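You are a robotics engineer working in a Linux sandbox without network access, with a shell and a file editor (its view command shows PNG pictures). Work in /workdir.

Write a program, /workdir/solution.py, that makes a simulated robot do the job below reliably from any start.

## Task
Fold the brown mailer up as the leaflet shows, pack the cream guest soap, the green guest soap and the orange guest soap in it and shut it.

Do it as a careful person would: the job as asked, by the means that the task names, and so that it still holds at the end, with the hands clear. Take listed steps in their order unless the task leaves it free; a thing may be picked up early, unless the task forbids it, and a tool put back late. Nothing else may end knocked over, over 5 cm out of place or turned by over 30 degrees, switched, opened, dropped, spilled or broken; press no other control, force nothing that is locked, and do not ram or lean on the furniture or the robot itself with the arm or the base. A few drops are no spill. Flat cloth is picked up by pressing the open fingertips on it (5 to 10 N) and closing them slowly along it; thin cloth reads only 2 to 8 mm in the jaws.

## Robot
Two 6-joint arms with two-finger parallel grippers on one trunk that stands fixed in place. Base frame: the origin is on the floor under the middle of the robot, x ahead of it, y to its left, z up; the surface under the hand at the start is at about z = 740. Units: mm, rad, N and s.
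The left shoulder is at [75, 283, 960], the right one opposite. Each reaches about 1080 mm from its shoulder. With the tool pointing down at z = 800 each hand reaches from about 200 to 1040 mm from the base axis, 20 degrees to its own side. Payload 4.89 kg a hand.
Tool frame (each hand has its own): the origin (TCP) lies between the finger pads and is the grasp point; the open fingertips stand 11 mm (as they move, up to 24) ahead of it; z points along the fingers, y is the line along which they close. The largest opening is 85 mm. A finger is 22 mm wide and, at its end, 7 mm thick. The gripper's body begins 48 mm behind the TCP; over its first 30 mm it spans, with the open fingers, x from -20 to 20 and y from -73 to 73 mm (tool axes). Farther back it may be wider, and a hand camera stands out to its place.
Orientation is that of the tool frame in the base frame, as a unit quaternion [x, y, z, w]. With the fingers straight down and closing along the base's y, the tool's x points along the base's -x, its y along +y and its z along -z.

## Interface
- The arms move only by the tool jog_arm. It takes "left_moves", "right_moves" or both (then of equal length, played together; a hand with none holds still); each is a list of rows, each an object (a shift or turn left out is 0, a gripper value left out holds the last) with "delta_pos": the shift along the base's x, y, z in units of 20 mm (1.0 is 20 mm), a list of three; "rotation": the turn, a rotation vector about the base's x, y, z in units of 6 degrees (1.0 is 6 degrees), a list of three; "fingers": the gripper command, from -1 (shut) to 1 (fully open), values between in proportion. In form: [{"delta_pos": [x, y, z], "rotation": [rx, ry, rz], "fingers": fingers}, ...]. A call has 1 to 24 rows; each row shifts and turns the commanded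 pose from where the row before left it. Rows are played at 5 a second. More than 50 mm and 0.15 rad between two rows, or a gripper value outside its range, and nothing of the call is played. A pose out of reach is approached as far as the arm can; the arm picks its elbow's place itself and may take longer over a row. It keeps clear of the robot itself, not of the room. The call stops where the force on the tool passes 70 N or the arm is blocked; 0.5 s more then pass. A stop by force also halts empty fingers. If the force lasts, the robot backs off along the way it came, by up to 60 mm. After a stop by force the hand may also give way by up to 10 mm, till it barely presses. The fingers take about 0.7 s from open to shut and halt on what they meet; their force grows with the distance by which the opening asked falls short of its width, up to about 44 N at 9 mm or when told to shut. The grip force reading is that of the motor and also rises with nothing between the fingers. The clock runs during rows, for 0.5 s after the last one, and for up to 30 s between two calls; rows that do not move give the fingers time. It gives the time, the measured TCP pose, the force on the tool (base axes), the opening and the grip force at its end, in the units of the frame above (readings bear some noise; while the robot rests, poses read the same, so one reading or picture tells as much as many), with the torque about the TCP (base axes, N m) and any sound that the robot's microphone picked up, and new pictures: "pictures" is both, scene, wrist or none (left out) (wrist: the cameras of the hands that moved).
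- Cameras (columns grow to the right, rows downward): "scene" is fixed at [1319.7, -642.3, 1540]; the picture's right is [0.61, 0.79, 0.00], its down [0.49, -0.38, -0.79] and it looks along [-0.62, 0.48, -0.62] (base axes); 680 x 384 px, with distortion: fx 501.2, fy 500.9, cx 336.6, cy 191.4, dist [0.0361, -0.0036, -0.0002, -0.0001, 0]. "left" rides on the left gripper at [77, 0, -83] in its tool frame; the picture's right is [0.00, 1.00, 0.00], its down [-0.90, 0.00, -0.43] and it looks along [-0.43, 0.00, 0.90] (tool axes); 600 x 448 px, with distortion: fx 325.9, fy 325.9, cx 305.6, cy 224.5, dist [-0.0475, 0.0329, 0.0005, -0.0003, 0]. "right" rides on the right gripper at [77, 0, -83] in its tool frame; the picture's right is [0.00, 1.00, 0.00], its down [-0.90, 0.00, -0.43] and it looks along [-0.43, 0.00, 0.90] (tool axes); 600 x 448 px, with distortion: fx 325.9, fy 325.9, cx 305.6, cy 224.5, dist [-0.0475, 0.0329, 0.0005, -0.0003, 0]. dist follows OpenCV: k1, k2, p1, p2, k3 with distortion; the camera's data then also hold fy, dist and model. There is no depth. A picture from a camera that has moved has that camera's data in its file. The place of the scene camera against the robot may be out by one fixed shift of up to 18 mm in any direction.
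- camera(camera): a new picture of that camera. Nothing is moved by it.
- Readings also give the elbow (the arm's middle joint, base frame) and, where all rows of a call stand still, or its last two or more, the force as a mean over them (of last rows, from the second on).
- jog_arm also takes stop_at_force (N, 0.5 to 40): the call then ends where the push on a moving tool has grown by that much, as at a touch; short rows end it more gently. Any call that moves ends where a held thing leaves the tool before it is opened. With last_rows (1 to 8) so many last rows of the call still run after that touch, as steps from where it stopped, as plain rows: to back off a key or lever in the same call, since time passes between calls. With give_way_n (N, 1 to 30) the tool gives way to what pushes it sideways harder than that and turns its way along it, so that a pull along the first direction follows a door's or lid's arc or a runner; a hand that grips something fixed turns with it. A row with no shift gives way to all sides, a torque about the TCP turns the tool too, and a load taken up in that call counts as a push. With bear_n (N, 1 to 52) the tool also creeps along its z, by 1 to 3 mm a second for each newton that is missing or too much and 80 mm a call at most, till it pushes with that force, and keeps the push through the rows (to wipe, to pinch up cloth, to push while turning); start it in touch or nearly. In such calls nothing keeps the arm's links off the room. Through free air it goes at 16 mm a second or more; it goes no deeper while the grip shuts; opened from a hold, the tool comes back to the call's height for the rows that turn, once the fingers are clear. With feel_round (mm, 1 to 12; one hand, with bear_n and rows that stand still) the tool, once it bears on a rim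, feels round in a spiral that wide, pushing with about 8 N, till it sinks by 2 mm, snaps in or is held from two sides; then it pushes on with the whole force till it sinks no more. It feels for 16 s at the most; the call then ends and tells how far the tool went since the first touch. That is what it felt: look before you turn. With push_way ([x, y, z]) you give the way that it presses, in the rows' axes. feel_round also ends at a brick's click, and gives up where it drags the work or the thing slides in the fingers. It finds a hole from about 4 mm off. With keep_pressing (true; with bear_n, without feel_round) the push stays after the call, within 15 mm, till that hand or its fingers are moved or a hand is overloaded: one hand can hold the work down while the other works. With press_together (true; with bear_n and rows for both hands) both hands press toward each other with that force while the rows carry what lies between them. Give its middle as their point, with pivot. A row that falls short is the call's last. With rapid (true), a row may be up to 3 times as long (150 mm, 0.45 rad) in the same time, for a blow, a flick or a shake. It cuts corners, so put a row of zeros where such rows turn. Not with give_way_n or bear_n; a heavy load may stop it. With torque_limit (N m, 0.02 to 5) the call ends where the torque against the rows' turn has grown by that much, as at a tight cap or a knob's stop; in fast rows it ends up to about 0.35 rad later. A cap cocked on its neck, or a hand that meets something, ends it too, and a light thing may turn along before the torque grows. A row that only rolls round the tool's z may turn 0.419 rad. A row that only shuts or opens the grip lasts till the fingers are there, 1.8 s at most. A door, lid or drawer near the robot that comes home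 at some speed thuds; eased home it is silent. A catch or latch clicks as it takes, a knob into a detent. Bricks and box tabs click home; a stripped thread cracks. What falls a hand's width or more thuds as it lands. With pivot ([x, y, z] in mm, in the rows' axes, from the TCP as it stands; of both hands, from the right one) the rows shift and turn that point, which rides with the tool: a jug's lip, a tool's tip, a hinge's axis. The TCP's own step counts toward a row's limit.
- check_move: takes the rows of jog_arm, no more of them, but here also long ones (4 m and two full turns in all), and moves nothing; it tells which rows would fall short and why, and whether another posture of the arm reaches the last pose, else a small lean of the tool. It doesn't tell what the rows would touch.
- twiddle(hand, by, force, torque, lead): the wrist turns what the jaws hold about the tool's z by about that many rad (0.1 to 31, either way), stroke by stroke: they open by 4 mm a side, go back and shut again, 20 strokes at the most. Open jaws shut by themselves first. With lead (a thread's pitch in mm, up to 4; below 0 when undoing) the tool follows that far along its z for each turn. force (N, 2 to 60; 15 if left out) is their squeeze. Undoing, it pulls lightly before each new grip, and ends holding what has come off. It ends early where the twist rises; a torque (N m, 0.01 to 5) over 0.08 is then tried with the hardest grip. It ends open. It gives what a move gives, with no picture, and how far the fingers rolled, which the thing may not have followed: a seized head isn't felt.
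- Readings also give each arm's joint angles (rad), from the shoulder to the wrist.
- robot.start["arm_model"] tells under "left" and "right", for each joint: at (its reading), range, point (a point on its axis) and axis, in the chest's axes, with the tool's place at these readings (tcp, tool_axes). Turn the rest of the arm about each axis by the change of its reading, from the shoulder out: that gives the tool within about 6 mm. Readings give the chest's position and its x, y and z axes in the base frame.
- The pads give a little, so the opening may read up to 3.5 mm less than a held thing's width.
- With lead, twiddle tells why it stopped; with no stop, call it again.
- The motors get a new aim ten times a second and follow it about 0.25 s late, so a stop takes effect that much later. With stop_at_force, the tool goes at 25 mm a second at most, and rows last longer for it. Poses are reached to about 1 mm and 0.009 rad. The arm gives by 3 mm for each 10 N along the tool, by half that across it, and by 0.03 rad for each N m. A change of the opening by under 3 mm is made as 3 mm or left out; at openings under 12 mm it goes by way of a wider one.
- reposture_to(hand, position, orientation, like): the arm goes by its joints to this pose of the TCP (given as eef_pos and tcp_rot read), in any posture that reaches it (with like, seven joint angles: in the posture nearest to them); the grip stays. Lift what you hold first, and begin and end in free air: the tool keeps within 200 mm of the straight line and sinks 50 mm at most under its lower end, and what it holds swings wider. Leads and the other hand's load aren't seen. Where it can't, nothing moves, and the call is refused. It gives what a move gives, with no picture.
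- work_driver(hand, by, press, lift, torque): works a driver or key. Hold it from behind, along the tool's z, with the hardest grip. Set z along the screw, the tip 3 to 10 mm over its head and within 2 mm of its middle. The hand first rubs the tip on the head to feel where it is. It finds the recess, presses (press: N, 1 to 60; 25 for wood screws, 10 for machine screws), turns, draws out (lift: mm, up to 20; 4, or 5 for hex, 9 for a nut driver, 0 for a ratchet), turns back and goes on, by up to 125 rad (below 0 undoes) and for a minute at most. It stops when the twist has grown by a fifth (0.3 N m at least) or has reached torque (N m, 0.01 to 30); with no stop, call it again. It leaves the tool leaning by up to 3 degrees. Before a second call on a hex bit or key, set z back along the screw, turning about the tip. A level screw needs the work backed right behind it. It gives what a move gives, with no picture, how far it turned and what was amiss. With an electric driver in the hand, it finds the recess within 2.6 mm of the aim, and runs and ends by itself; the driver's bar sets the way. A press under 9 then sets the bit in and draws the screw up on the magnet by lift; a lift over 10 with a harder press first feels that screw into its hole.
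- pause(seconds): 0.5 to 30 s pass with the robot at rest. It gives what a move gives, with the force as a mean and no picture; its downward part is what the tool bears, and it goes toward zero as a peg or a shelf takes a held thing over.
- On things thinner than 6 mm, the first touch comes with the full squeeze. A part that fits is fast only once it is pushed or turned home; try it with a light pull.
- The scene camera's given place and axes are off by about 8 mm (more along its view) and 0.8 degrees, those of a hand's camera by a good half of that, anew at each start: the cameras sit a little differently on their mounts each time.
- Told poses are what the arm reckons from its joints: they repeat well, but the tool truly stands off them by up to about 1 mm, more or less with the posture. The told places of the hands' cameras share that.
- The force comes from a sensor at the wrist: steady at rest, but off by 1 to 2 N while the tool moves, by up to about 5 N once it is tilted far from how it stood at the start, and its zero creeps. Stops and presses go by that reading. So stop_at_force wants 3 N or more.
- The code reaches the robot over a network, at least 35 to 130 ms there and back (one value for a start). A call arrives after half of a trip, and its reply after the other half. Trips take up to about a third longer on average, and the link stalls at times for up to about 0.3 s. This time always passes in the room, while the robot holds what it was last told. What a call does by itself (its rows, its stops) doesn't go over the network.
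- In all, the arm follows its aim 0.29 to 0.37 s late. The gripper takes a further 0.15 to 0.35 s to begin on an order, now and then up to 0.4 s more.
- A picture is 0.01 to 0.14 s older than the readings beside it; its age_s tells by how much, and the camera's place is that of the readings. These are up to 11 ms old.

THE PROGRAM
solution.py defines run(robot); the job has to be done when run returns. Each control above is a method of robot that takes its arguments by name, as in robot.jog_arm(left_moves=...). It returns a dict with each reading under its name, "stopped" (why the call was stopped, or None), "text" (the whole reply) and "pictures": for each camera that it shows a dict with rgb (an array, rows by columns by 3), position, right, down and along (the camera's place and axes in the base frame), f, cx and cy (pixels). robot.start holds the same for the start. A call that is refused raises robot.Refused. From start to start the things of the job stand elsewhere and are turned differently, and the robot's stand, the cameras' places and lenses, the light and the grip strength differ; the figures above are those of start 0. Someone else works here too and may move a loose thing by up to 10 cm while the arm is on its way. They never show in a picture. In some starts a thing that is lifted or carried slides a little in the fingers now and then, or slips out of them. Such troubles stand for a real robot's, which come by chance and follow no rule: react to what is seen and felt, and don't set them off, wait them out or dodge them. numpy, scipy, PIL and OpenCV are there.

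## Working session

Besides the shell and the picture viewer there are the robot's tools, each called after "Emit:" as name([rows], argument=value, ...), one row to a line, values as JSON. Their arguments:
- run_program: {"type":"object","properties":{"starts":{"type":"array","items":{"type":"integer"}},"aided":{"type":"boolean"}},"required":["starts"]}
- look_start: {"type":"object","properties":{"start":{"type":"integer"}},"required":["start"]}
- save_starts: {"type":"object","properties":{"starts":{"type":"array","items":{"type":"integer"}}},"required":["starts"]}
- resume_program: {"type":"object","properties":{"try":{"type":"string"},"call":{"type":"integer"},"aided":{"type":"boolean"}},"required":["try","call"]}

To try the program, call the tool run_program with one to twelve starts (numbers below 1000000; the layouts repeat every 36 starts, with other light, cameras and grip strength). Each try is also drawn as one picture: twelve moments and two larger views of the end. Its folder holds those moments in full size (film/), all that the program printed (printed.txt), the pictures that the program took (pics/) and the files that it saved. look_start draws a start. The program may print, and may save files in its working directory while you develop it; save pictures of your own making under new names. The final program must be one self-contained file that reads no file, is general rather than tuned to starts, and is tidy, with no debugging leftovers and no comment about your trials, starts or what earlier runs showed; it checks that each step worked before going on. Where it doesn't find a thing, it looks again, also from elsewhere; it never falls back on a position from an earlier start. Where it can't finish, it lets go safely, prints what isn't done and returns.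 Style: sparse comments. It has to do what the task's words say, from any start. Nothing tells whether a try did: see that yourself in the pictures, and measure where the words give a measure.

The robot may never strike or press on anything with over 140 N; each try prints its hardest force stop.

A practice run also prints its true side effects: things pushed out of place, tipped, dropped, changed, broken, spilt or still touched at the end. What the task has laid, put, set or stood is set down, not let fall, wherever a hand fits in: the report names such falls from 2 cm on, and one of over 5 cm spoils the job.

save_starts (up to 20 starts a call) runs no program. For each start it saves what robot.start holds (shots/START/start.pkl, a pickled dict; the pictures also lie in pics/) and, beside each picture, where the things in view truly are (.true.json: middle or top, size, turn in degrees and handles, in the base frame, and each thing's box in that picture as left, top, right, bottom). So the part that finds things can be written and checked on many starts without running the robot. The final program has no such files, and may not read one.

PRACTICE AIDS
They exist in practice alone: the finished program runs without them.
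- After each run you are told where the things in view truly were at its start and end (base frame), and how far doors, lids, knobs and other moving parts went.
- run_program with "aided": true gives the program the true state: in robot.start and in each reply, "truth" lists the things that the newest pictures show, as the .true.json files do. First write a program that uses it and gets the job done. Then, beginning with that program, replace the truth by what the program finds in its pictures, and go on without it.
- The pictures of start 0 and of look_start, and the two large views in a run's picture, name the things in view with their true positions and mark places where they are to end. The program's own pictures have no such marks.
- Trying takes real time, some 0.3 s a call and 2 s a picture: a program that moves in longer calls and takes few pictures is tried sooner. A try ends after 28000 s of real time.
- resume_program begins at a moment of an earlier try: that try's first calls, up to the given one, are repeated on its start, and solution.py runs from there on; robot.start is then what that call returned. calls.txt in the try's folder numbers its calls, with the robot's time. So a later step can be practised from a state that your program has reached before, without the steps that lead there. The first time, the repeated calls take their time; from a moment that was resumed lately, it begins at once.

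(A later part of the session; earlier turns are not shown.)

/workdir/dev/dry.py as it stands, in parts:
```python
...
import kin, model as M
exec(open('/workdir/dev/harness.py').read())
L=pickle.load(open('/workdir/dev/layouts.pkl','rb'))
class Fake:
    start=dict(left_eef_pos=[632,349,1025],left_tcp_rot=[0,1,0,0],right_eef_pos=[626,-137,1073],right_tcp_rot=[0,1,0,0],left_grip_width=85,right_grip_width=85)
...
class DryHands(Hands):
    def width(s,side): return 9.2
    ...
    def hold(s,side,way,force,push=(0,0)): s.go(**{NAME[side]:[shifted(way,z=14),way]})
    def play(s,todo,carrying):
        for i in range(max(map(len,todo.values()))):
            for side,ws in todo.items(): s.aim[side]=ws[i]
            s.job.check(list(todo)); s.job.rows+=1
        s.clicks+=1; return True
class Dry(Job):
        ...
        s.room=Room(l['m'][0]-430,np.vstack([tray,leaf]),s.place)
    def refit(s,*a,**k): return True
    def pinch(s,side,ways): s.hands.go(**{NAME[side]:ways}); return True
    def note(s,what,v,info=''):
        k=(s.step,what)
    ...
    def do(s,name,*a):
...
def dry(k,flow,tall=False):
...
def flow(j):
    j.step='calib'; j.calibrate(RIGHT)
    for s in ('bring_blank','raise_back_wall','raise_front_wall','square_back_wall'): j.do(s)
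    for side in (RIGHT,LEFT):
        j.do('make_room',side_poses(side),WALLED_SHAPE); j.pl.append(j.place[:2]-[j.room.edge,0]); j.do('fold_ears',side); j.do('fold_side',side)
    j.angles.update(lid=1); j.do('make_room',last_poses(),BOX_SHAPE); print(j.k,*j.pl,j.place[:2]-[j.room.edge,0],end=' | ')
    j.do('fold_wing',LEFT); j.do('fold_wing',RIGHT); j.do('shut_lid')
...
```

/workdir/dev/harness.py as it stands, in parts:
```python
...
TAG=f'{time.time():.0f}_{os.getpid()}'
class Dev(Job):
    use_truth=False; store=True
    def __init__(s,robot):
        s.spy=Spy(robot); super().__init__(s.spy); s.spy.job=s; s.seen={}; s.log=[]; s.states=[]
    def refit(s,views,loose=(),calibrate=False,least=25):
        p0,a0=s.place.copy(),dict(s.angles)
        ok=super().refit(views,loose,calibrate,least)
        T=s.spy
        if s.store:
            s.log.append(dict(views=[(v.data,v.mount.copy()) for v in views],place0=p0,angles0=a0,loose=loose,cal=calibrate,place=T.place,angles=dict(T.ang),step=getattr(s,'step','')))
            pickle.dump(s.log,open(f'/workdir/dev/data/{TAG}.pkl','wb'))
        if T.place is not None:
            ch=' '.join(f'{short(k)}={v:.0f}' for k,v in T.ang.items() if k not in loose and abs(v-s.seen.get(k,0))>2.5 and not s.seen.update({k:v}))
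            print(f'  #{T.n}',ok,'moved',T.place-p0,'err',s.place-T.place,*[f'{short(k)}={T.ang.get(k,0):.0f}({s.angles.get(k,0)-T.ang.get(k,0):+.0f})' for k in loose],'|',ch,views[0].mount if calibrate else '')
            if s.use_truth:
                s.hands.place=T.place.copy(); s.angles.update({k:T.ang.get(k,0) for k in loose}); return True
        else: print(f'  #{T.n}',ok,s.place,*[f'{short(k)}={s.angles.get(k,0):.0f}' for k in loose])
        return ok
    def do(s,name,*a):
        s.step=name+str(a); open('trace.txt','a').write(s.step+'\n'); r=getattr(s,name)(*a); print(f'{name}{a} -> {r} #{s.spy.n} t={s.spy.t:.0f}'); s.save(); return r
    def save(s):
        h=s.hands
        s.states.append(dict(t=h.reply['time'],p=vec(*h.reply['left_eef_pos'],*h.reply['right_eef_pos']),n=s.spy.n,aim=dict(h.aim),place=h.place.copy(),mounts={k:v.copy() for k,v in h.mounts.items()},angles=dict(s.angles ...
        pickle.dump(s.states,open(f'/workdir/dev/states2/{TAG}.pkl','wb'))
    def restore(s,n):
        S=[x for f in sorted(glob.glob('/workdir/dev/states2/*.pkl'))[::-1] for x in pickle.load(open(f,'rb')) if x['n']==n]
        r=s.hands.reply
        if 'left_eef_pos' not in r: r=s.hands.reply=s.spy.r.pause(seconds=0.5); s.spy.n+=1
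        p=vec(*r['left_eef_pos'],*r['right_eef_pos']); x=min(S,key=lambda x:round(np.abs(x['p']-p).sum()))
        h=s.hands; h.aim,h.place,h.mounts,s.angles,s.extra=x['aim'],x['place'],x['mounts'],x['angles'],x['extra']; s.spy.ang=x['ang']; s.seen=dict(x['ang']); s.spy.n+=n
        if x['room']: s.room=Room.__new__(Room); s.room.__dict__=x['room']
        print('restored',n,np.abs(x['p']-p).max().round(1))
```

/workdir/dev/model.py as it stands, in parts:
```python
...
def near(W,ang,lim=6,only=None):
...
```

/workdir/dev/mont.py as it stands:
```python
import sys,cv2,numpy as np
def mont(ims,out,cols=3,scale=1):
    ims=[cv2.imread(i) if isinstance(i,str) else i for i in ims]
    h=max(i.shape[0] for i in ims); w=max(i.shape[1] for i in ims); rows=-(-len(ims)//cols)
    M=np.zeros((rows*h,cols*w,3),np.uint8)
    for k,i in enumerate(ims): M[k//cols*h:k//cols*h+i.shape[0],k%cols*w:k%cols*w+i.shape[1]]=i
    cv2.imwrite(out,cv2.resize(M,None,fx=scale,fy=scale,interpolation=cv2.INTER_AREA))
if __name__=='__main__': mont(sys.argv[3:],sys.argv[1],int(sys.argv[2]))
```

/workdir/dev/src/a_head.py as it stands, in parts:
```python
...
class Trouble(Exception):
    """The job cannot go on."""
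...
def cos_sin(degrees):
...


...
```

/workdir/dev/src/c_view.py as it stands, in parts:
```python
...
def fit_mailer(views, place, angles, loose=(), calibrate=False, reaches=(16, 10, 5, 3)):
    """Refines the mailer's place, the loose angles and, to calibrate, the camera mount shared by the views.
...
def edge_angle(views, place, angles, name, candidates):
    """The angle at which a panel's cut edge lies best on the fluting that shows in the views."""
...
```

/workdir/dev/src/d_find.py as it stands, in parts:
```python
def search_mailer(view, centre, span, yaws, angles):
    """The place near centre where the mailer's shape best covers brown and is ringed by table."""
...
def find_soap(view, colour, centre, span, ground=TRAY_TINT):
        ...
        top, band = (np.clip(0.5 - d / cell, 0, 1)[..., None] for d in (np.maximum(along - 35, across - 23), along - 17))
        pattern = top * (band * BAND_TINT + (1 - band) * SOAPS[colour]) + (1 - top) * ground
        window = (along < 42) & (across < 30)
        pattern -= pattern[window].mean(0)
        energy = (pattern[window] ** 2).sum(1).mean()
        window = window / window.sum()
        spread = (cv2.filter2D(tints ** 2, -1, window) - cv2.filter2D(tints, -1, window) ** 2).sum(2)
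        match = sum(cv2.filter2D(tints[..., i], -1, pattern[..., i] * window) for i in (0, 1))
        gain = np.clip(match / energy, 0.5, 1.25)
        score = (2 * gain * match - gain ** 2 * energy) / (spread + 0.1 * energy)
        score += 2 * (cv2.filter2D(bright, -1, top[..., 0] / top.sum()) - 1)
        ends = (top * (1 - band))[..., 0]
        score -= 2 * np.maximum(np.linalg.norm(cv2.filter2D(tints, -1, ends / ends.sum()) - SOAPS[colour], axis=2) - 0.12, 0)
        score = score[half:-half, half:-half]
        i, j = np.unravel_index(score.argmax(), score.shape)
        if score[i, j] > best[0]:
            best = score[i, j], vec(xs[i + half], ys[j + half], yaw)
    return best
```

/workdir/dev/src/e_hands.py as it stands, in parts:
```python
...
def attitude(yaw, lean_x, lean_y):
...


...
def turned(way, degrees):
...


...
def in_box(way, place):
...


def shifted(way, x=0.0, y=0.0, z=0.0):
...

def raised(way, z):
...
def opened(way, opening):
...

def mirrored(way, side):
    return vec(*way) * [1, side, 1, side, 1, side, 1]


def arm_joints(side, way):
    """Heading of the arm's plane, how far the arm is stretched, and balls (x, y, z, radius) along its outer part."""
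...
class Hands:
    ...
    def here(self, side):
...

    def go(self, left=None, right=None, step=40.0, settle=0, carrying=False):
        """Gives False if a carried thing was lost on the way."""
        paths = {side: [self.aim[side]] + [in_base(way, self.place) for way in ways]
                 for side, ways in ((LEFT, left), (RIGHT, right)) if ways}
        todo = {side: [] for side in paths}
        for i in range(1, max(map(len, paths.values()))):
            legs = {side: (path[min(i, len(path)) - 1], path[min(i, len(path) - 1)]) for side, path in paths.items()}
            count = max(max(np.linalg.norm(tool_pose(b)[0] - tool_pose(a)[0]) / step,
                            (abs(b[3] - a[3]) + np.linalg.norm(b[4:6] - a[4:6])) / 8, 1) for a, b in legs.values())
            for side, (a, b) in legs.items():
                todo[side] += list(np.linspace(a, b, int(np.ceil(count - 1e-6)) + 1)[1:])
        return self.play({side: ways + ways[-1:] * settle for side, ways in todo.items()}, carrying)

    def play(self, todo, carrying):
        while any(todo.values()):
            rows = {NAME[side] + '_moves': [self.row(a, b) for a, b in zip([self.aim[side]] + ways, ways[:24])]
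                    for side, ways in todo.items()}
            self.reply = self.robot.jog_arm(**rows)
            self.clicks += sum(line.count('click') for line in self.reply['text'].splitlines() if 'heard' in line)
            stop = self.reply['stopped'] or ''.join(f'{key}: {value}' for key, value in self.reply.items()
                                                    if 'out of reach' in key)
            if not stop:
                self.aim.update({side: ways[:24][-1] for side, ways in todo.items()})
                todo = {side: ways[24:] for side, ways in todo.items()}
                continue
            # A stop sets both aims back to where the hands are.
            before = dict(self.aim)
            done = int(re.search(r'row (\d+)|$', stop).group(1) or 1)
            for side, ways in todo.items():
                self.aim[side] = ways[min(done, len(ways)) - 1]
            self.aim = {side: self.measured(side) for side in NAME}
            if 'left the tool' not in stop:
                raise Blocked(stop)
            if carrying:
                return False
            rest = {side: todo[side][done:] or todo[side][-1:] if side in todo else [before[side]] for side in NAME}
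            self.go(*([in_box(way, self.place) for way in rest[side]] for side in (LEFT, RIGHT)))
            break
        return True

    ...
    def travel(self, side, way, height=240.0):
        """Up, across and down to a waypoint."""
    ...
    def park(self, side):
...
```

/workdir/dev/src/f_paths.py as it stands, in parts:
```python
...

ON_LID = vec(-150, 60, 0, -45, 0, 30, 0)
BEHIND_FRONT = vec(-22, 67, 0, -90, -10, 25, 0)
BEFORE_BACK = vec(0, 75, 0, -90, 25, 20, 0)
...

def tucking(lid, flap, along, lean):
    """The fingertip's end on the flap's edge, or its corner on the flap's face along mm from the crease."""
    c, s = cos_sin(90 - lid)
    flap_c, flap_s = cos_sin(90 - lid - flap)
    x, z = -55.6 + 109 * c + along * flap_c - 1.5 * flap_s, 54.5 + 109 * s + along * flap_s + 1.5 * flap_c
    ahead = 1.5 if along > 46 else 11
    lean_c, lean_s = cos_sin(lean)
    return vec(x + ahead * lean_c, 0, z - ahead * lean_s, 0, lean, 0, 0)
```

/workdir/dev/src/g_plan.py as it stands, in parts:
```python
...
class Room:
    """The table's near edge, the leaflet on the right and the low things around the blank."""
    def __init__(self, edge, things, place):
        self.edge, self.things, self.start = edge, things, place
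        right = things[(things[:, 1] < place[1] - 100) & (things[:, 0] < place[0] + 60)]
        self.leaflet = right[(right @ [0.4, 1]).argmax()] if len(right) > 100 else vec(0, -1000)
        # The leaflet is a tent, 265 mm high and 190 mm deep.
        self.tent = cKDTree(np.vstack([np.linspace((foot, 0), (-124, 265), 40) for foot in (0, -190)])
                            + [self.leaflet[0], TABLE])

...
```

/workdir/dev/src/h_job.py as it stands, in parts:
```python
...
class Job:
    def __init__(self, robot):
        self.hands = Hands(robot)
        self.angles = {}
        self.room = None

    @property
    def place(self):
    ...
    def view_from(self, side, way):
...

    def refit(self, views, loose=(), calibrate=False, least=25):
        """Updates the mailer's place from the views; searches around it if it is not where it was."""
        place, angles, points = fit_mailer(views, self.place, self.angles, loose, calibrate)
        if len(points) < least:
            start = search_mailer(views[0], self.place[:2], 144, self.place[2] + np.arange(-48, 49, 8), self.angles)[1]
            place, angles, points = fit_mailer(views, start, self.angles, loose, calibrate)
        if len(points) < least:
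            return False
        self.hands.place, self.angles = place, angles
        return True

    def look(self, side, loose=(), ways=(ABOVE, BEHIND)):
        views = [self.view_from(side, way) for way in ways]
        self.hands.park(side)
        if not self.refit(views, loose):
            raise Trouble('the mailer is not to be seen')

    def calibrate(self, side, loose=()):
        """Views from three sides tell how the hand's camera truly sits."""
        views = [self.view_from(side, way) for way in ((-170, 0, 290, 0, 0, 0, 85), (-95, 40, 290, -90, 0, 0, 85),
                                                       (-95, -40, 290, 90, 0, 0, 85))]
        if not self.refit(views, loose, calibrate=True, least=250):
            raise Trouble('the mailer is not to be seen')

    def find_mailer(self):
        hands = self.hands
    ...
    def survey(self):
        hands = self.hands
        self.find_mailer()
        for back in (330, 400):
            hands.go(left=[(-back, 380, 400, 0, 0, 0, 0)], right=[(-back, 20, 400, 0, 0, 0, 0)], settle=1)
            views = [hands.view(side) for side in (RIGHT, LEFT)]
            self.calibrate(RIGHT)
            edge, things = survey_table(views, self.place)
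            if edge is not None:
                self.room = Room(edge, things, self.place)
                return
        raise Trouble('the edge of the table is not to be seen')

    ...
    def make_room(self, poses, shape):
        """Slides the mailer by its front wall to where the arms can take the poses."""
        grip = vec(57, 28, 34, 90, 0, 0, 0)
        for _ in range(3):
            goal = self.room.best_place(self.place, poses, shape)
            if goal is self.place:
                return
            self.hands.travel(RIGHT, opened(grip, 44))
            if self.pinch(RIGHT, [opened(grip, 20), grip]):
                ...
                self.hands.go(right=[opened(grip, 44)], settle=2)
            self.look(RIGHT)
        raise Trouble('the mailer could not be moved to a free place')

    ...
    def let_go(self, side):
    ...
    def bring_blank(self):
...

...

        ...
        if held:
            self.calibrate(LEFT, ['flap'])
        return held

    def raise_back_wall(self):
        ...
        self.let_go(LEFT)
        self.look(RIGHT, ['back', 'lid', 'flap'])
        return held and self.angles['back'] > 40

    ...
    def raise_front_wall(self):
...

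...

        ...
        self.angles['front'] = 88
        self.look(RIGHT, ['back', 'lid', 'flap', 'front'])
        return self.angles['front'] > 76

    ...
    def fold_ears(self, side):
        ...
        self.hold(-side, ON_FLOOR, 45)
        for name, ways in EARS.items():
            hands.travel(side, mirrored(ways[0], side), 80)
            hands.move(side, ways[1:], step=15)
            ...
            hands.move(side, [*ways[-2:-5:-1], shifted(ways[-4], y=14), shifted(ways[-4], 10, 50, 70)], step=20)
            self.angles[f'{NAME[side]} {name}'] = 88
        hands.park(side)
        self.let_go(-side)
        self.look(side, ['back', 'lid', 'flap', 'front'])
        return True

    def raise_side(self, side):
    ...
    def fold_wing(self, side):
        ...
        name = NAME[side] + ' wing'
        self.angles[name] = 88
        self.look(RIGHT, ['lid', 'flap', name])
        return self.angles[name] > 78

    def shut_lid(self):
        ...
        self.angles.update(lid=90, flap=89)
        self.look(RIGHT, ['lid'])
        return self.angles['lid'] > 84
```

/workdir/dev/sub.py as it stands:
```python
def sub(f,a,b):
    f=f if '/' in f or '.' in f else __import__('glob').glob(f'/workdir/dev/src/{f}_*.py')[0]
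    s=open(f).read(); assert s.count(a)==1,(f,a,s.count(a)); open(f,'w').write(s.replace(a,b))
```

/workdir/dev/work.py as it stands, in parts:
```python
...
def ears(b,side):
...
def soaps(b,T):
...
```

View /workdir/v/m2.png

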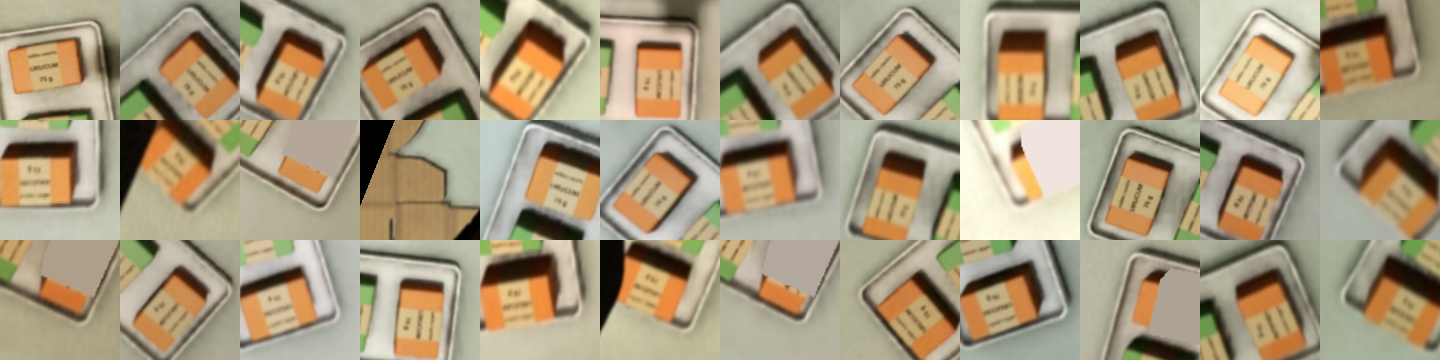

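```bash
cd /workdir; python - <<'E'
import sys; sys.path.insert(0,'dev')
from sub import sub
sub('d',"""    bright = (np.maximum(red, green) > 0.2).astype(np.float32)
""","""    foreign = [np.linalg.norm(tints - tint, axis=2) < np.linalg.norm(tints - BAND_TINT, axis=2) - 0.06
               for name, tint in SOAPS.items() if name not in (colour, 'cream')]
    unfit = ((np.maximum(red, green) < 0.2) | np.any(foreign, 0)).astype(np.float32)
""")
sub('d',"""        score += 2 * (cv2.filter2D(bright, -1, top[..., 0] / top.sum()) - 1)
        ends = (top * (1 - band))[..., 0]
        score -= 2 * np.maximum(np.linalg.norm(cv2.filter2D(tints, -1, ends / ends.sum()) - SOAPS[colour], axis=2) - 0.12, 0)
        score = score[half:-half, half:-half]
""","""        score = (score - 2 * cv2.filter2D(unfit, -1, top[..., 0] / top.sum()))[half:-half, half:-half]
""")
E
python dev/soap_test.py cream 2>&1 | tr '\n' '|'
```

```text
0 0.56 (-5,2,2) /0.34 | 1 0.62 (-3,-3,-3) /0.28|2 0.68 (-14,-10,2) /0.25 | 3 0.60 (1,1,-2) /0.36|4 0.54!(6,-9,10) /0.22 | 5 0.64 (-8,8,-5) /0.30|6 0.63 (0,8,3) /0.32 | 7 0.72 (0,-4,-1) /0.28|8 0.72 (9,7,5) /0.28 | 9 0.64 (9,6,2) /0.35|10 0.64 (-6,-2,1) /0.44 | 11 0.58 (-3,-2,3) /0.22|12 0.57 (4,-5,3) /0.27 | 13 0.64 (-2,6,0) /0.32|14 0.49 (5,-1,-3) /0.26 | 15 0.67 (4,-8,-2) /0.20|16 0.70 (2,-7,0) /0.25 | 17 0.76 (0,4,2) /0.32|18 0.68 (3,-1,-1) /0.27 | 19 0.69 (-13,-8,3) /0.36|20 0.32!(134,53,-88) /0.32 | 21 0.70 (-2,-6,0) /0.27|22 0.74 (-5,-1,-3) /0.31 | 23 0.61 (12,8,-2) /0.35|24 0.27!(85,-242,5) /0.42 | 25 0.64 (3,5,-3) /0.27|26 0.74 (-3,-6,-1) /0.23 | 27 0.66 (5,-4,-1) /0.30|28 0.54 (3,-1,1) /0.27 | 29 0.65 (-7,1,-3) /0.28|30 0.27!(-46,-156,1) /0.28 | 31 0.73 (-5,3,1) /0.27|32 0.73 (-3,-1,4) /0.28 | 33 0.34!(-103,-170,-5) /0.53|34 0.68 (12,-4,-1) /0.34 | 35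 0.67 (3,-4,-2) /0.36|34.502400159835815|
```

View /workdir/v/m2.png

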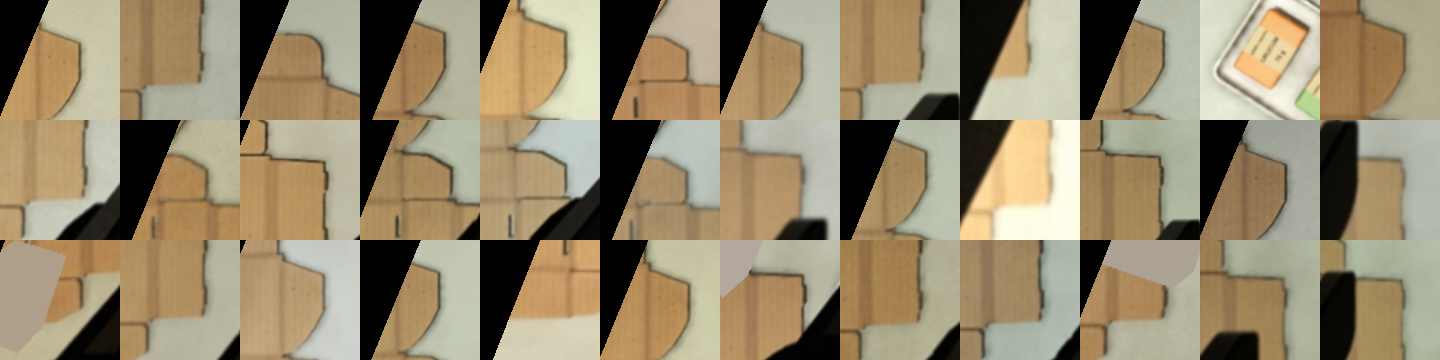

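```bash
cd /workdir; python - <<'E'
import sys; sys.path.insert(0,'dev')
from sub import sub
sub('d',"np.clip(match / energy, 0.5, 1.25)","np.clip(match / energy, 0.3, 1.25)")
sub('d',"(spread + 0.1 * energy)","(spread + 0.05 * energy)")
sub('e',"def go(self, left=None, right=None, step=40.0, settle=0, carrying=False):","def go(self, left=None, right=None, step=40.0, settle=0, carrying=False, **options):")
sub('e',"for side, ways in todo.items()}, carrying)","for side, ways in todo.items()}, carrying, options)")
sub('e',"def play(self, todo, carrying):","def play(self, todo, carrying, options):")
sub('e',"self.robot.jog_arm(**rows)","self.robot.jog_arm(**rows, **options)")
sub('dev/dry.py',"def play(s,todo,carrying):","def play(s,todo,carrying,options):")
sub('e',"""def mirrored(""","""def backed(way, distance):
    return shifted(way, *-distance * attitude(*way[3:6]).apply([0, 0, 1]))


def mirrored(""")
sub('f',"""def tucking(""","""def within_reach(way, leaning=False):
    \"\"\"A base-frame waypoint of the left hand, moved or leaned toward the shoulder as far as need be.\"\"\"
    inward = vec(60, 420) - way[:2]
    inward /= np.linalg.norm(inward)
    while arm_joints(LEFT, way)[1] > 803:
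        way = way + (vec(0, 0, 0, 0, *inward, 0) if leaning else vec(*5 * inward, 0, 0, 0, 0, 0))
    return way


def soap_grip(soap):
    \"\"\"Across the soap with the camera toward the robot, leaning that way as it will have to in the box.\"\"\"
    outward = np.degrees(np.arctan2(soap[1] - 420, soap[0] - 60))
    yaw = outward + (soap[2] - outward + 100) % 180 - 100
    return within_reach(vec(*soap[:2], TABLE + 11, yaw, *-8 * vec(*cos_sin(yaw)), 64), leaning=True)


def tucking(""")
sub('h','''    def refit(self, views, loose=(), calibrate=False, least=25):
        """Updates the mailer's place from the views; searches around it if it is not where it was."""
        place, angles, points = fit_mailer(views, self.place, self.angles, loose, calibrate)
        if len(points) < least:
            start = search_mailer(views[0], self.place[:2], 144, self.place[2] + np.arange(-48, 49, 8), self.angles)[1]
            place, angles, points = fit_mailer(views, start, self.angles, loose, calibrate)
        if len(points) < least:
            return False
        self.hands.place, self.angles = place, angles
        return True

    def look(self, side, loose=(), ways=(ABOVE, BEHIND)):
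        views = [self.view_from(side, way) for way in ways]
        self.hands.park(side)
        if not self.refit(views, loose):
            raise Trouble('the mailer is not to be seen')
''','''    def search(self, view):
        return search_mailer(view, self.place[:2], 144, self.place[2] + np.arange(-48, 49, 8), self.angles)[1]

    def refit(self, views, loose=(), calibrate=False, least=40):
        """Updates the mailer's place and angles from the views, allowing for its having been moved."""
        starts = [self.place, self.search(views[0])]
        start = max((fit_mailer(views, start, self.angles) for start in starts), key=lambda fit: len(fit[2]))[0]
        place, angles, points = fit_mailer(views, start, self.angles, loose, calibrate)
        if len(points) < least:
            return False
        self.hands.place, self.angles = place, angles
        return True

    def look(self, side, loose=(), ways=(ABOVE, BEHIND), calibrate=False):
        for aside in (None, 0, 120, -80):
            if aside is not None:
                self.hands.place = self.search(self.view_from(side, (-140, aside, 400, 0, 0, 0, 85)))
            views = [self.view_from(side, way) for way in ways]
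            if self.refit(views, loose, calibrate, 250 if calibrate else 40):
                return views
        raise Trouble('the mailer is not to be seen')

    def inspect(self, loose=()):
        views = self.look(RIGHT, loose)
        self.hands.park(RIGHT)
        return views

    def stands(self, view, name, least):
        """Whether a small panel is seen to be folded by at least that angle."""
        self.angles[name] = edge_angle([view], self.place, self.angles, name, np.arange(-30, 125, 3))[0]
        return self.angles[name] >= least
''')
sub('h','''    def calibrate(self, side, loose=()):
        """Views from three sides tell how the hand's camera truly sits."""
        views = [self.view_from(side, way) for way in ((-170, 0, 290, 0, 0, 0, 85), (-95, 40, 290, -90, 0, 0, 85),
                                                       (-95, -40, 290, 90, 0, 0, 85))]
        if not self.refit(views, loose, calibrate=True, least=250):
            raise Trouble('the mailer is not to be seen')

''','')
sub('h',"self.calibrate(RIGHT)","self.look(RIGHT, ways=ROUND, calibrate=True)")
sub('h',"""            self.calibrate(LEFT, ['flap'])
""","""            self.look(LEFT, ['flap'], ROUND, calibrate=True)
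""")
sub('f',"\nON_LID = ","""# Views from three sides tell how a hand's camera truly sits.
ROUND = [(-170, 0, 290, 0, 0, 0, 85), (-95, 40, 290, -90, 0, 0, 85), (-95, -40, 290, 90, 0, 0, 85)]

ON_LID = """)
sub('dev/dry.py',"j.calibrate(RIGHT)","j.look(RIGHT,ways=ROUND)")
sub('dev/dry.py',"    def refit(s,*a,**k): return True\n","    def refit(s,*a,**k): return True\n    def stands(s,v,name,least): s.angles[name]=88; return True\n")
sub('dev/harness.py',"least=25):","least=40):")
sub('h',"            self.look(RIGHT)\n","            self.inspect()\n")
sub('h',"self.look(RIGHT, ['back', 'lid', 'flap'])","self.inspect(['back', 'lid', 'flap'])")
sub('h',"""        self.look(RIGHT, ['back', 'lid', 'flap', 'front'])
        return self.angles['front']""","""        self.inspect(['back', 'lid', 'flap', 'front'])
        return self.angles['front']""")
sub('h',"""        self.look(RIGHT, ['back', 'lid', 'flap', 'front'])
        return self.angles['back']""","""        self.inspect(['back', 'flap', 'front'])
        return self.angles['back']""")
sub('h',"""        for name, ways in EARS.items():
""","""        ears = {f'{NAME[side]} {name}': ways for name, ways in EARS.items()}
        for name, ways in ears.items():
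            if self.angles.get(name, 0) >= 70:
                continue
""")
sub('h',"self.angles[f'{NAME[side]} {name}'] = 88","self.angles[name] = 88")
sub('h',"""        self.look(side, ['back', 'lid', 'flap', 'front'])
        return True
""","""        view = self.inspect(['lid', 'flap', 'front'])[0]
        return all([self.stands(view, name, 70) for name in ears])
""")
sub('h',"""        self.let_go(-side)
        clicks = hands.clicks
        if home:""","""        hands.park(side)
        self.let_go(-side)
        clicks = hands.clicks
        if home:""")
sub('h',"""        self.look(side, ['back', 'lid', 'flap', 'front'])
        return home and hands.clicks > clicks
""","""        self.inspect(['lid', 'flap'])
        return home and hands.clicks > clicks

    # ---- packing

    def packed(self, soap):
        x, y = in_box(vec(*soap[:2], 0, 0, 0, 0, 0), self.place)[:2]
        return abs(x) < 50 and abs(y) < 90

    def spot_soap(self, colour, near):
        \"\"\"Looks from above a point, then all round it.\"\"\"
        for shift in ((0, 0), (0, -150), (0, 150), (-150, 0), (150, 0), (-150, -250)):
            x, y = near + shift
            way = within_reach(vec(max(x - 20, 330), min(y, 480), TABLE + 300, 0, 0, 0, 85))
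            score, soap = find_soap(self.view_from(LEFT, in_box(way, self.place)), colour, near + shift, 240)
            if score > 0.45 and not self.packed(soap):
                return soap
        raise Trouble(f'the {colour} soap is not to be seen')

    def holding_soap(self):
        return self.hands.aim[LEFT][6] < 40 < self.hands.width(LEFT) < 52

    def pick(self, colour):
        \"\"\"Gives the grip, or None. The last look is from just above, as the soap may be moved meanwhile.\"\"\"
        hands = self.hands
        soap = self.spot_soap(colour, self.last_seen[colour])
        for _ in range(3):
            way = in_box(within_reach(backed(soap_grip(soap), 110)), self.place)
            hands.travel(LEFT, way, 0 if hands.here(LEFT)[2] < 200 else 200)
            score, seen = find_soap(hands.view(LEFT), colour, soap[:2], 130)
            if score < 0.4:
                return None
            moved, soap = np.linalg.norm(seen[:2] - soap[:2]), seen
            self.last_seen[colour] = soap[:2]
            if moved < 20:
                break
        grip = in_box(soap_grip(soap), self.place)
        grip[3] += 180 * round((hands.here(LEFT)[3] - grip[3]) / 180)
        hands.go(left=[backed(grip, 28)], settle=1)
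        hands.go(left=[grip], stop_at_force=12)
        hands.go(left=[opened(grip, 34)], settle=3)
        if self.holding_soap():
            return opened(grip, 34)
        hands.go(left=[grip, grip, backed(grip, 60)])
        return None

    def lower_soap(self, way):
        \"\"\"Down to the waypoint or to a touch; lets go only if the soap is nearly there.\"\"\"
        hands = self.hands
        try:
            hands.go(left=[way], step=8, carrying=True, stop_at_force=8)
        except Blocked:
            if hands.here(LEFT)[2] > way[2] + 14:
                raise
        way = opened(hands.here(LEFT), 55)
        hands.go(left=[way], settle=3)
        hands.go(left=[backed(way, 30)], step=10)
        hands.go(left=[backed(way, 110)])

    def pack(self, colour, slot):
        \"\"\"Carries the soap low to the front of the box and over its wall.\"\"\"
        hands = self.hands
        grip = self.pick(colour)
        if grip is None:
            return False
        pitch = -grip[4:6] @ cos_sin(grip[3])
        slot = vec(*slot[:4], pitch, slot[5], 34)
        before = vec(135, slot[1], 44, -180, pitch, 0, 34)
        ways = [backed(grip, 34)]
        if grip[0] < 135 or grip[1] > 160:
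            ways.append(turned(vec(0, 0, 44, 0, -pitch, 0, 34), min(grip[3], -60)))
            ways[-1][:2] = 135, np.clip(grip[1], -160, 160)
        over = backed(slot, 84 - slot[2])
        arrived = (hands.go(left=[ways[0]], step=12, carrying=True)
                   and hands.go(left=[*ways[1:], before], step=25, carrying=True)
                   and hands.go(left=[raised(before, 80), over], step=25, carrying=True) and self.holding_soap())
        self.last_seen[colour] = hands.aim[LEFT][:2]
        if arrived:
            self.lower_soap(slot)
        view = self.look(LEFT, ways=[ABOVE])[0]
        score, soap = find_soap(view, colour, self.place[:2], 70, CARD_TINT)
        self.last_seen[colour] = soap[:2] if score > 0.4 else self.last_seen[colour]
        return score > 0.4 and self.packed(soap)
""")
sub('h',"""        self.look(RIGHT, ['lid', 'flap', name])
        return self.angles[name] > 78
""","""        return self.stands(self.inspect(['lid', 'flap'])[0], name, 75)
""")
sub('h',"self.look(RIGHT, ['lid'])","self.inspect(['lid'])")
sub('h',"""        self.room = None
""","""        self.room = None
        self.last_seen = {}
""")
sub('h',"""                self.room = Room(edge, things, self.place)
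""","""                self.room = Room(edge, things, self.place)
                self.last_seen = dict.fromkeys(SOAPS, self.room.tray)
""")
sub('g',"""        # The leaflet is a tent""","""        left = things[things[:, 1] > place[1] + 100]
        self.tray = left.mean(0) if len(left) > 100 else place[:2] + [-50, 350]
        # The leaflet is a tent""")
sub('dev/harness.py',"ang=dict(s.spy.ang),","ang=dict(s.spy.ang),last=dict(s.last_seen),")
sub('dev/harness.py',"s.seen=dict(x['ang']);","s.seen=dict(x['ang']); s.last_seen=x.get('last',{});")
sub('dev/harness.py',"class Dev(Job):","""_find=find_soap; SOAPLOG=[]
def find_soap(view,colour,centre,span,ground=TRAY_TINT):
    sc,p=_find(view,colour,centre,span,ground); T=Dev.me.spy.soaps.get(colour) if hasattr(Dev,'me') else None
    if hasattr(Dev,'me'):
        SOAPLOG.append(dict(view=(view.data,view.mount.copy()),colour=colour,centre=centre,span=span,ground=ground,truth=T,found=(sc,p))); pickle.dump(SOAPLOG,open(f'/workdir/dev/data/soap{TAG}.pkl','wb'))
        e='' if T is None else f'err {vec(*(p[:2]-T[:2]),(p[2]-T[3]+90)%180-90)} z={T[2]:.0f} tilt={T[4]:.0f}'
        print(f'  {colour} {span} {sc:.2f}',in_box(vec(*p[:2],0,p[2],0,0,0),Dev.me.place)[[0,1,3]],e)
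    return sc,p
class Dev(Job):""")
sub('dev/harness.py',"s.spy.job=s;","s.spy.job=s; Dev.me=s;")
sub('dev/harness.py',"print(f'{name}{a} ->","print(f'{name}{[x for x in a if isinstance(x,(int,str))]} ->")
sub('dev/harness.py',"s.step=name+str(a);","s.step=name+str([x for x in a if isinstance(x,(int,str))]);")
E
cat > solution.py <<'E'
exec(open('/workdir/dev/harness.py').read())
def run(robot):
    j=Dev(robot); j.use_truth=True; j.restore(244); j.last_seen=dict.fromkeys(SOAPS,vec(886,137))
    j.angles.update(back=89,front=89); j.hands.park(LEFT); j.do('inspect',['lid','flap'])
    for c,s in zip(SOAPS,SLOTS):
        if not (j.do('pack',c,s) or j.do('pack',c,s)): return
    j.hands.park(LEFT)
    j.do('fold_wing',LEFT) and j.do('fold_wing',RIGHT) and j.do('shut_lid')
E
sed -i "s/print(f'{name}{\[x for x in a if isinstance(x,(int,str))\]} -> {r} /print(f'{s.step} -> {r if not isinstance(r,list) else 0} /" dev/harness.py; grep -n "def do" -A2 dev/harness.py; python dev/dry.py 33
```

```text
64:    def do(s,name,*a):
65-        s.step=name+str([x for x in a if isinstance(x,(int,str))]); open('trace.txt','a').write(s.step+'\n'); r=getattr(s,name)(*a); print(f'{s.step} -> {r if not isinstance(r,list) else 0} #{s.spy.n} t={s.spy.t:.0f}'); s.save(); return r
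66-    def save(s):
33 [120.   8.] [120.   8.] [120.   8.] | bring_blank arms 14 6,6 L[-150.   60.   40.  -45.    0.   30.    0.] R[-218.   35.   20.   90.    0.    0.    0.] starts all
rows 2123
```

Emit:
resume_program(try="047_start33", call=244, aided=true)

```text
start 33: the program crashed; ended at 623 s after 9 calls; force stops 0; side effects: none; picture: runs/048_start33/film.png
truly, at the start (base frame, mm): brown mailer middle [892.0, -267.0, 741.0], turned 89.0 degrees; cream guest soap middle [958.0, 118.0, 755.0], turned 77.0 degrees; brown mailer inside top [888.0, -267.0, 743.0], turned 89.0 degrees; green guest soap middle [886.0, 137.0, 755.0], turned 72.0 degrees; orange guest soap middle [815.0, 156.0, 755.0], turned 76.0 degrees; brown mailer tuck flap middle [650.0, -264.0, 741.0], turned to -0.0 degrees (shut 90.0, open 0.0); brown mailer lid middle [728.0, -265.0, 741.0], turned to -0.0 degrees (shut 90.0, open 0.0); brown mailer left lid wing middle [725.0, -372.0, 741.0], turned to 0.0 degrees (shut 90.0, open 0.0); guest soap tray middle [886.0, 137.0, 746.0], turned 75.0 degrees; brown mailer right lid wing middle [728.0, -159.0, 741.0], turned to 0.0 degrees (shut 90.0, open 0.0); brown mailer back wall middle [809.0, -266.0, 741.0], turned to -0.0 degrees (shut 90.0, open 0.0); brown mailer left back ear middle [809.0, -386.0, 741.0], turned to 0.0 degrees (shut 90.0, open 0.0); brown mailer right back ear middle [812.0, -147.0, 741.0], turned to 0.0 degrees (shut 90.0, open 0.0)
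truly, at the end (base frame, mm): brown mailer middle [525.0, -26.0, 741.0], turned 92.0 degrees; cream guest soap middle [958.0, 118.0, 755.0], turned 77.0 degrees; brown mailer inside top [521.0, -26.0, 743.0], turned 92.0 degrees; green guest soap middle [886.0, 137.0, 755.0], turned 72.0 degrees; orange guest soap middle [815.0, 156.0, 755.0], turned 76.0 degrees; guest soap tray middle [886.0, 137.0, 746.0], turned 75.0 degrees; brown mailer left lid wing middle [468.0, -134.0, 851.0], turned to 0.1 degrees (shut 90.0, open 0.0); brown mailer tuck flap middle [475.0, -27.0, 924.0], turned to 30.0 degrees (shut 90.0, open 0.0); brown mailer left wall top middle [527.0, -121.0, 795.0], turned to 81.3 degrees (shut 90.0, open 0.0); brown mailer left outer wall middle [527.0, -125.0, 768.0], turned to 89.5 degrees (shut 90.0, open 0.0); brown mailer left inner wall middle [527.0, -118.0, 770.0], turned to 97.9 degrees (shut 90.0, open 0.0); brown mailer lid middle [466.0, -28.0, 849.0], turned to -1.3 degrees (shut 90.0, open 0.0); brown mailer right front ear middle [554.0, 70.0, 767.0], turned to 89.5 degrees (shut 90.0, open 0.0)
truly, parts that move: brown mailer tuck flap turns from 90 (shut) to 0 (open) degrees: -0 at the start, -0 to 30 on the way, 30 at the end; brown mailer lid turns from 90 (shut) to 0 (open) degrees: -0 at the start, -1.3 to 1.2 on the way, -1.3 at the end; brown mailer left lid wing turns from 90 (shut) to 0 (open) degrees: 0 at the start, 0 to 0.1 on the way, 0.1 at the end; brown mailer right lid wing turns from 90 (shut) to 0 (open) degrees: 0 at the start, -0.9 to 0 on the way, -0.7 at the end; brown mailer back wall turns from 90 (shut) to 0 (open) degrees: -0 at the start, -0 to 89.2 on the way, 89.2 at the end; brown mailer left back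 ear turns from 90 (shut) to 0 (open) degrees: 0 at the start, -11.8 to 151.1 on the way, 89.5 at the end; brown mailer right back ear turns from 90 (shut) to 0 (open) degrees: 0 at the start, -11.8 to 152.3 on the way, 89.5 at the end; brown mailer right inner wall turns from 90 (shut) to 0 (open) degrees: 0.5 at the start, 0.4 to 109.9 on the way, 98.1 at the end
restored 244 0.2
  #249 True moved [0. 0. 0.] err [-1.3  1.  -0.3] lid=-1(+1) flap=30(-3) |  
inspect[] -> 0 #250 t=616
  cream 240 0.70 [436.8 128.8  70. ] err [-1.  0. -5.] z=755 tilt=0
Traceback (most recent call last):
  File "solution.py", line 6, in run
    if not (j.do('pack',c,s) or j.do('pack',c,s)): return
            ~~~~^^^^^^^^^^^^
  File "<string>", line 65, in do
  File "/workdir/dev/src/h_job.py", line 369, in pack
    grip = self.pick(colour)
  File "/workdir/dev/src/h_job.py", line 335, in pick
    hands.travel(LEFT, way, 0 if hands.here(LEFT)[2] < 200 else 200)
    ~~~~~~~~~~~~^^^^^^^^^^^^^^^^^^^^^^^^^^^^^^^^^^^^^^^^^^^^^^^^^^^^
  File "/workdir/dev/src/e_hands.py", line 166, in travel
    self.go(**{NAME[side]: [raised(here, height), raised(way, height), way]})
    ~~~~~~~^^^^^^^^^^^^^^^^^^^^^^^^^^^^^^^^^^^^^^^^^^^^^^^^^^^^^^^^^^^^^^^^^^
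  File "/workdir/dev/src/e_hands.py", line 120, in go
    return self.play({side: ways + ways[-1:] * settle for side, ways in todo.items()}, carrying, options)
           ~~~~~~~~~^^^^^^^^^^^^^^^^^^^^^^^^^^^^^^^^^^^^^^^^^^^^^^^^^^^^^^^^^^^^^^^^^^^^^^^^^^^^^^^^^^^^^
  File "/workdir/dev/src/e_hands.py", line 141, in play
    raise Blocked(stop)
<run_path>.Blocked: left hand out of reach, approached as far as the arm can: row 8 (row 8: joint 3 at its end (1 is at the shoulder); short by 8.0 mm and 0.122 rad)
```

```bash
cd /workdir; python - <<'E'
import sys; sys.path.insert(0,'dev')
from sub import sub
sub('f','''def soap_grip(soap):
    """Across the soap with the camera toward the robot, leaning that way as it will have to in the box."""
    outward = np.degrees(np.arctan2(soap[1] - 420, soap[0] - 60))
    yaw = outward + (soap[2] - outward + 100) % 180 - 100
''','''def soap_grip(soap, yaw):
    """Across the soap, as near to the yaw as may be, leaning toward the camera as it will have to in the box."""
    yaw += (soap[2] - yaw + 90) % 180 - 90
''')
sub('h',"""        for _ in range(3):
            way = in_box(within_reach(backed(soap_grip(soap), 110)), self.place)
            hands.travel(LEFT, way, 0 if hands.here(LEFT)[2] < 200 else 200)
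""","""        grip = soap_grip(soap, np.degrees(np.arctan2(soap[1] - 420, soap[0] - 60)) - 10)
        hands.go(left=[in_box(within_reach(backed(grip, 210)), self.place)])
        for _ in range(3):
            hands.go(left=[in_box(within_reach(backed(grip, 110)), self.place)], settle=1)
""")
sub('h',"""            self.last_seen[colour] = soap[:2]
            if moved < 20:
                break
        grip = in_box(soap_grip(soap), self.place)
        grip[3] += 180 * round((hands.here(LEFT)[3] - grip[3]) / 180)
""","""            self.last_seen[colour], grip = soap[:2], soap_grip(soap, grip[3])
            if moved < 20:
                break
        grip = in_box(grip, self.place)
""")
sub('h',"""        hands.go(left=[ways[0]]""","""        hands.go(left=[ways[0]]""") if 0 else 0
sub('h',"""        view = self.look(LEFT, ways=[ABOVE])[0]
""","""        if not arrived:
            hands.go(left=[backed(opened(hands.here(LEFT), 60), 60)])
        hands.go(left=[in_box(within_reach(raised(hands.aim[LEFT], TABLE + 255)), self.place)])
        view = self.look(LEFT, ways=[ABOVE])[0]
""")
sub('dev/dry.py',"    def stands(","""    def spot_soap(s,colour,near): s.view_from(LEFT,in_box(within_reach(vec(max(near[0]-20,330),min(near[1],480),TABLE+300,0,0,0,85)),s.place)); return SO[colour]
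    def holding_soap(s): return True
    def stands(""")
sub('dev/dry.py',"    j.do('fold_wing',LEFT)","""    l=j.l; d=vec(np.cos(l['a']),np.sin(l['a'])); n=vec(d[1],-d[0]); j.last_seen=dict.fromkeys(SOAPS,j.room.tray)
    for c,o,sl in zip(SOAPS,(-74,0,74) if j.k%2 else (74,0,-74),SLOTS):
        SO[c]=vec(*(l['tray']+o*n),np.degrees(l['a'])); j.do('pack',c,sl)
    j.hands.park(LEFT)
    j.do('fold_wing',LEFT)""")
sub('dev/dry.py',"class Fake:","SO={}\ndef find_soap(v,c,*a): return 1,SO[c]\nclass Fake:")
sub('dev/dry.py',"    for s in ('bring_blank'","    if 'late' in sys.argv: j.hands.park(1); j.hands.park(-1); j.angles.update(back=88,flap=25)\n    for s in () if 'late' in sys.argv else ('bring_blank'")
sub('dev/dry.py',"j.do('fold_ears',side); j.do('fold_side',side)","'late' in sys.argv or (j.do('fold_ears',side), j.do('fold_side',side))")
sub('dev/dry.py',"print(j.k,*j.pl,j.place[:2]-[j.room.edge,0],end=' | ')","'places' in sys.argv and print(j.k,*j.pl,j.place[:2]-[j.room.edge,0],end=' | ')")
E
(python dev/dry.py late $(seq 0 17) > /tmp/a.txt &  python dev/dry.py late $(seq 18 35) > /tmp/b.txt; wait); cat /tmp/a.txt /tmp/b.txt | sed -e 's/\. */ /g'
```

```text
make_room reach -87 r[ 57 28 330 90 0 0 44 ] starts [2, 8, 15, 0, 3, 4, 12, 7, 11, 1, 5]
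fold_wing1 leaflet 21 r[ 14 -95 41 90 0 0 30 ] starts [5, 1]
rows 927
make_room reach -102 r[ 57 28 330 90 0 0 44 ] starts [34, 20, 30, 33, 19, 23, 31, 27, 29, 35, 32, 21, 24, 22]
make_room leaflet 0 r[57 28 34 90 0 0 44 ] starts [34]
fold_wing1 leaflet 13 r[ 14 -95 41 90 0 0 30 ] starts [22]
fold_wing-1 leaflet 10 r[ -80 -161 185 130 0 -32 0 ] starts [22]
rows 1128
```

Emit:
resume_program(try="047_start33", call=244, aided=true)

```text
start 33: the program crashed; ended at 675 s after 36 calls; force stops 0; side effects: none; picture: runs/049_start33/film.png
truly, at the start (base frame, mm): brown mailer middle [892.0, -267.0, 741.0], turned 89.0 degrees; cream guest soap middle [958.0, 118.0, 755.0], turned 77.0 degrees; brown mailer inside top [888.0, -267.0, 743.0], turned 89.0 degrees; green guest soap middle [886.0, 137.0, 755.0], turned 72.0 degrees; orange guest soap middle [815.0, 156.0, 755.0], turned 76.0 degrees; brown mailer tuck flap middle [650.0, -264.0, 741.0], turned to -0.0 degrees (shut 90.0, open 0.0); brown mailer lid middle [728.0, -265.0, 741.0], turned to -0.0 degrees (shut 90.0, open 0.0); brown mailer left lid wing middle [725.0, -372.0, 741.0], turned to 0.0 degrees (shut 90.0, open 0.0); guest soap tray middle [886.0, 137.0, 746.0], turned 75.0 degrees; brown mailer right lid wing middle [728.0, -159.0, 741.0], turned to 0.0 degrees (shut 90.0, open 0.0); brown mailer back wall middle [809.0, -266.0, 741.0], turned to -0.0 degrees (shut 90.0, open 0.0); brown mailer left back ear middle [809.0, -386.0, 741.0], turned to 0.0 degrees (shut 90.0, open 0.0); brown mailer right back ear middle [812.0, -147.0, 741.0], turned to 0.0 degrees (shut 90.0, open 0.0)
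truly, at the end (base frame, mm): brown mailer middle [525.0, -26.0, 741.0], turned 92.0 degrees; cream guest soap middle [525.0, -78.0, 754.0], turned 3.0 degrees; brown mailer inside top [521.0, -26.0, 743.0], turned 92.0 degrees; green guest soap middle [886.0, 137.0, 755.0], turned 72.0 degrees; orange guest soap middle [815.0, 156.0, 755.0], turned 76.0 degrees; brown mailer left lid wing middle [468.0, -134.0, 851.0], turned to 0.1 degrees (shut 90.0, open 0.0); brown mailer tuck flap middle [475.0, -28.0, 924.0], turned to 30.0 degrees (shut 90.0, open 0.0); brown mailer left wall top middle [527.0, -121.0, 795.0], turned to 81.3 degrees (shut 90.0, open 0.0); brown mailer lid middle [466.0, -28.0, 849.0], turned to -1.3 degrees (shut 90.0, open 0.0); brown mailer left outer wall middle [527.0, -125.0, 768.0], turned to 89.5 degrees (shut 90.0, open 0.0); brown mailer left inner wall middle [527.0, -118.0, 770.0], turned to 97.9 degrees (shut 90.0, open 0.0); brown mailer left front ear middle [559.0, -120.0, 767.0], turned to 89.5 degrees (shut 90.0, open 0.0); brown mailer back wall middle [468.0, -28.0, 768.0], turned to 89.2 degrees (shut 90.0, open 0.0); brown mailer right lid wing middle [463.0, 78.0, 851.0], turned to -0.7 degrees (shut 90.0, open 0.0); brown mailer front wall middle [582.0, -25.0, 768.0], turned to 89.3 degrees (shut 90.0, open 0.0); brown mailer right wall top middle [522.0, 69.0, 795.0], turned to 81.0 degrees (shut 90.0, open 0.0)
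truly, parts that move: brown mailer tuck flap turns from 90 (shut) to 0 (open) degrees: -0 at the start, -0 to 30 on the way, 30 at the end; brown mailer lid turns from 90 (shut) to 0 (open) degrees: -0 at the start, -1.3 to -0 on the way, -1.3 at the end; brown mailer left lid wing turns from 90 (shut) to 0 (open) degrees: 0 at the start, 0 to 0.1 on the way, 0.1 at the end; brown mailer right lid wing turns from 90 (shut) to 0 (open) degrees: 0 at the start, -0.7 to 0 on the way, -0.7 at the end; brown mailer back wall turns from 90 (shut) to 0 (open) degrees: -0 at the start, -0 to 89.2 on the way, 89.2 at the end; brown mailer left back ear turns from 90 (shut) to 0 (open) degrees: 0 at the start, 0 to 0 on the way, 0 at the end; brown mailer right back ear turns from 90 (shut) to 0 (open) degrees: 0 at the start, 0 to 0 on the way, 0 at the end; brown mailer left wall top turns from 90 (shut) to 0 (open) degrees: 81.3 at the start, 81.3 to 81.3 on the way, 81.3 at the end
restored 244 0.2
  #249 True moved [0. 0. 0.] err [-1.3  1.  -0.3] lid=-1(+1) flap=30(-4) |  
inspect[] -> 0 #250 t=616
  cream 240 0.71 [436.8 128.8  76. ] err [-1.  0.  1.] z=755 tilt=0
  cream 130 0.70 [436.8 128.8  76. ] err [-1.  0.  1.] z=755 tilt=0
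  #269 True moved [0. 0. 0.] err [ 0.4 -0.1 -0.5] |  
  cream 70 0.26 [ -3.7 -49.9   0. ] err [-2.  2. -1.] z=754 tilt=0
pack['cream'] -> False #269 t=657
  cream 240 0.30 [ -7.3 144.7   4. ] err [-12.3 196.4   3. ] z=754 tilt=0
  cream 240 0.33 [  2.  -17.7 -32. ] err [  2.7  34.4 -33. ] z=754 tilt=0
  cream 240 0.20 [ 2.4 78.4 -8. ] err [ -0.3 130.4  -9. ] z=754 tilt=0
  cream 240 0.22 [-282.7  -91.8   82. ] err [-279.3  -49.6   81. ] z=754 tilt=0
  cream 240 0.41 [ 19.2  44.8 -86. ] err [ 17.7  97.4 -87. ] z=754 tilt=0
Traceback (most recent call last):
  File "solution.py", line 6, in run
    if not (j.do('pack',c,s) or j.do('pack',c,s)): return
                                ~~~~^^^^^^^^^^^^
  File "<string>", line 65, in do
  File "/workdir/dev/src/h_job.py", line 369, in pack
    grip = self.pick(colour)
  File "/workdir/dev/src/h_job.py", line 332, in pick
    soap = self.spot_soap(colour, self.last_seen[colour])
  File "/workdir/dev/src/h_job.py", line 321, in spot_soap
    score, soap = find_soap(self.view_from(LEFT, in_box(way, self.place)), colour, near + shift, 240)
                            ~~~~~~~~~~~~~~^^^^^^^^^^^^^^^^^^^^^^^^^^^^^^^
  File "/workdir/dev/src/h_job.py", line 17, in view_from
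    self.hands.travel(side, way)
    ~~~~~~~~~~~~~~~~~^^^^^^^^^^^
  File "/workdir/dev/src/e_hands.py", line 166, in travel
    self.go(**{NAME[side]: [raised(here, height), raised(way, height), way]})
    ~~~~~~~^^^^^^^^^^^^^^^^^^^^^^^^^^^^^^^^^^^^^^^^^^^^^^^^^^^^^^^^^^^^^^^^^^
  File "/workdir/dev/src/e_hands.py", line 120, in go
    return self.play({side: ways + ways[-1:] * settle for side, ways in todo.items()}, carrying, options)
           ~~~~~~~~~^^^^^^^^^^^^^^^^^^^^^^^^^^^^^^^^^^^^^^^^^^^^^^^^^^^^^^^^^^^^^^^^^^^^^^^^^^^^^^^^^^^^^
  File "/workdir/dev/src/e_hands.py", line 141, in play
    raise Blocked(stop)
<run_path>.Blocked: left hand out of reach, approached as far as the arm can: row 9 (row 9: the arm would meet the other arm; short by 6.0 mm and 0.0 rad)
```

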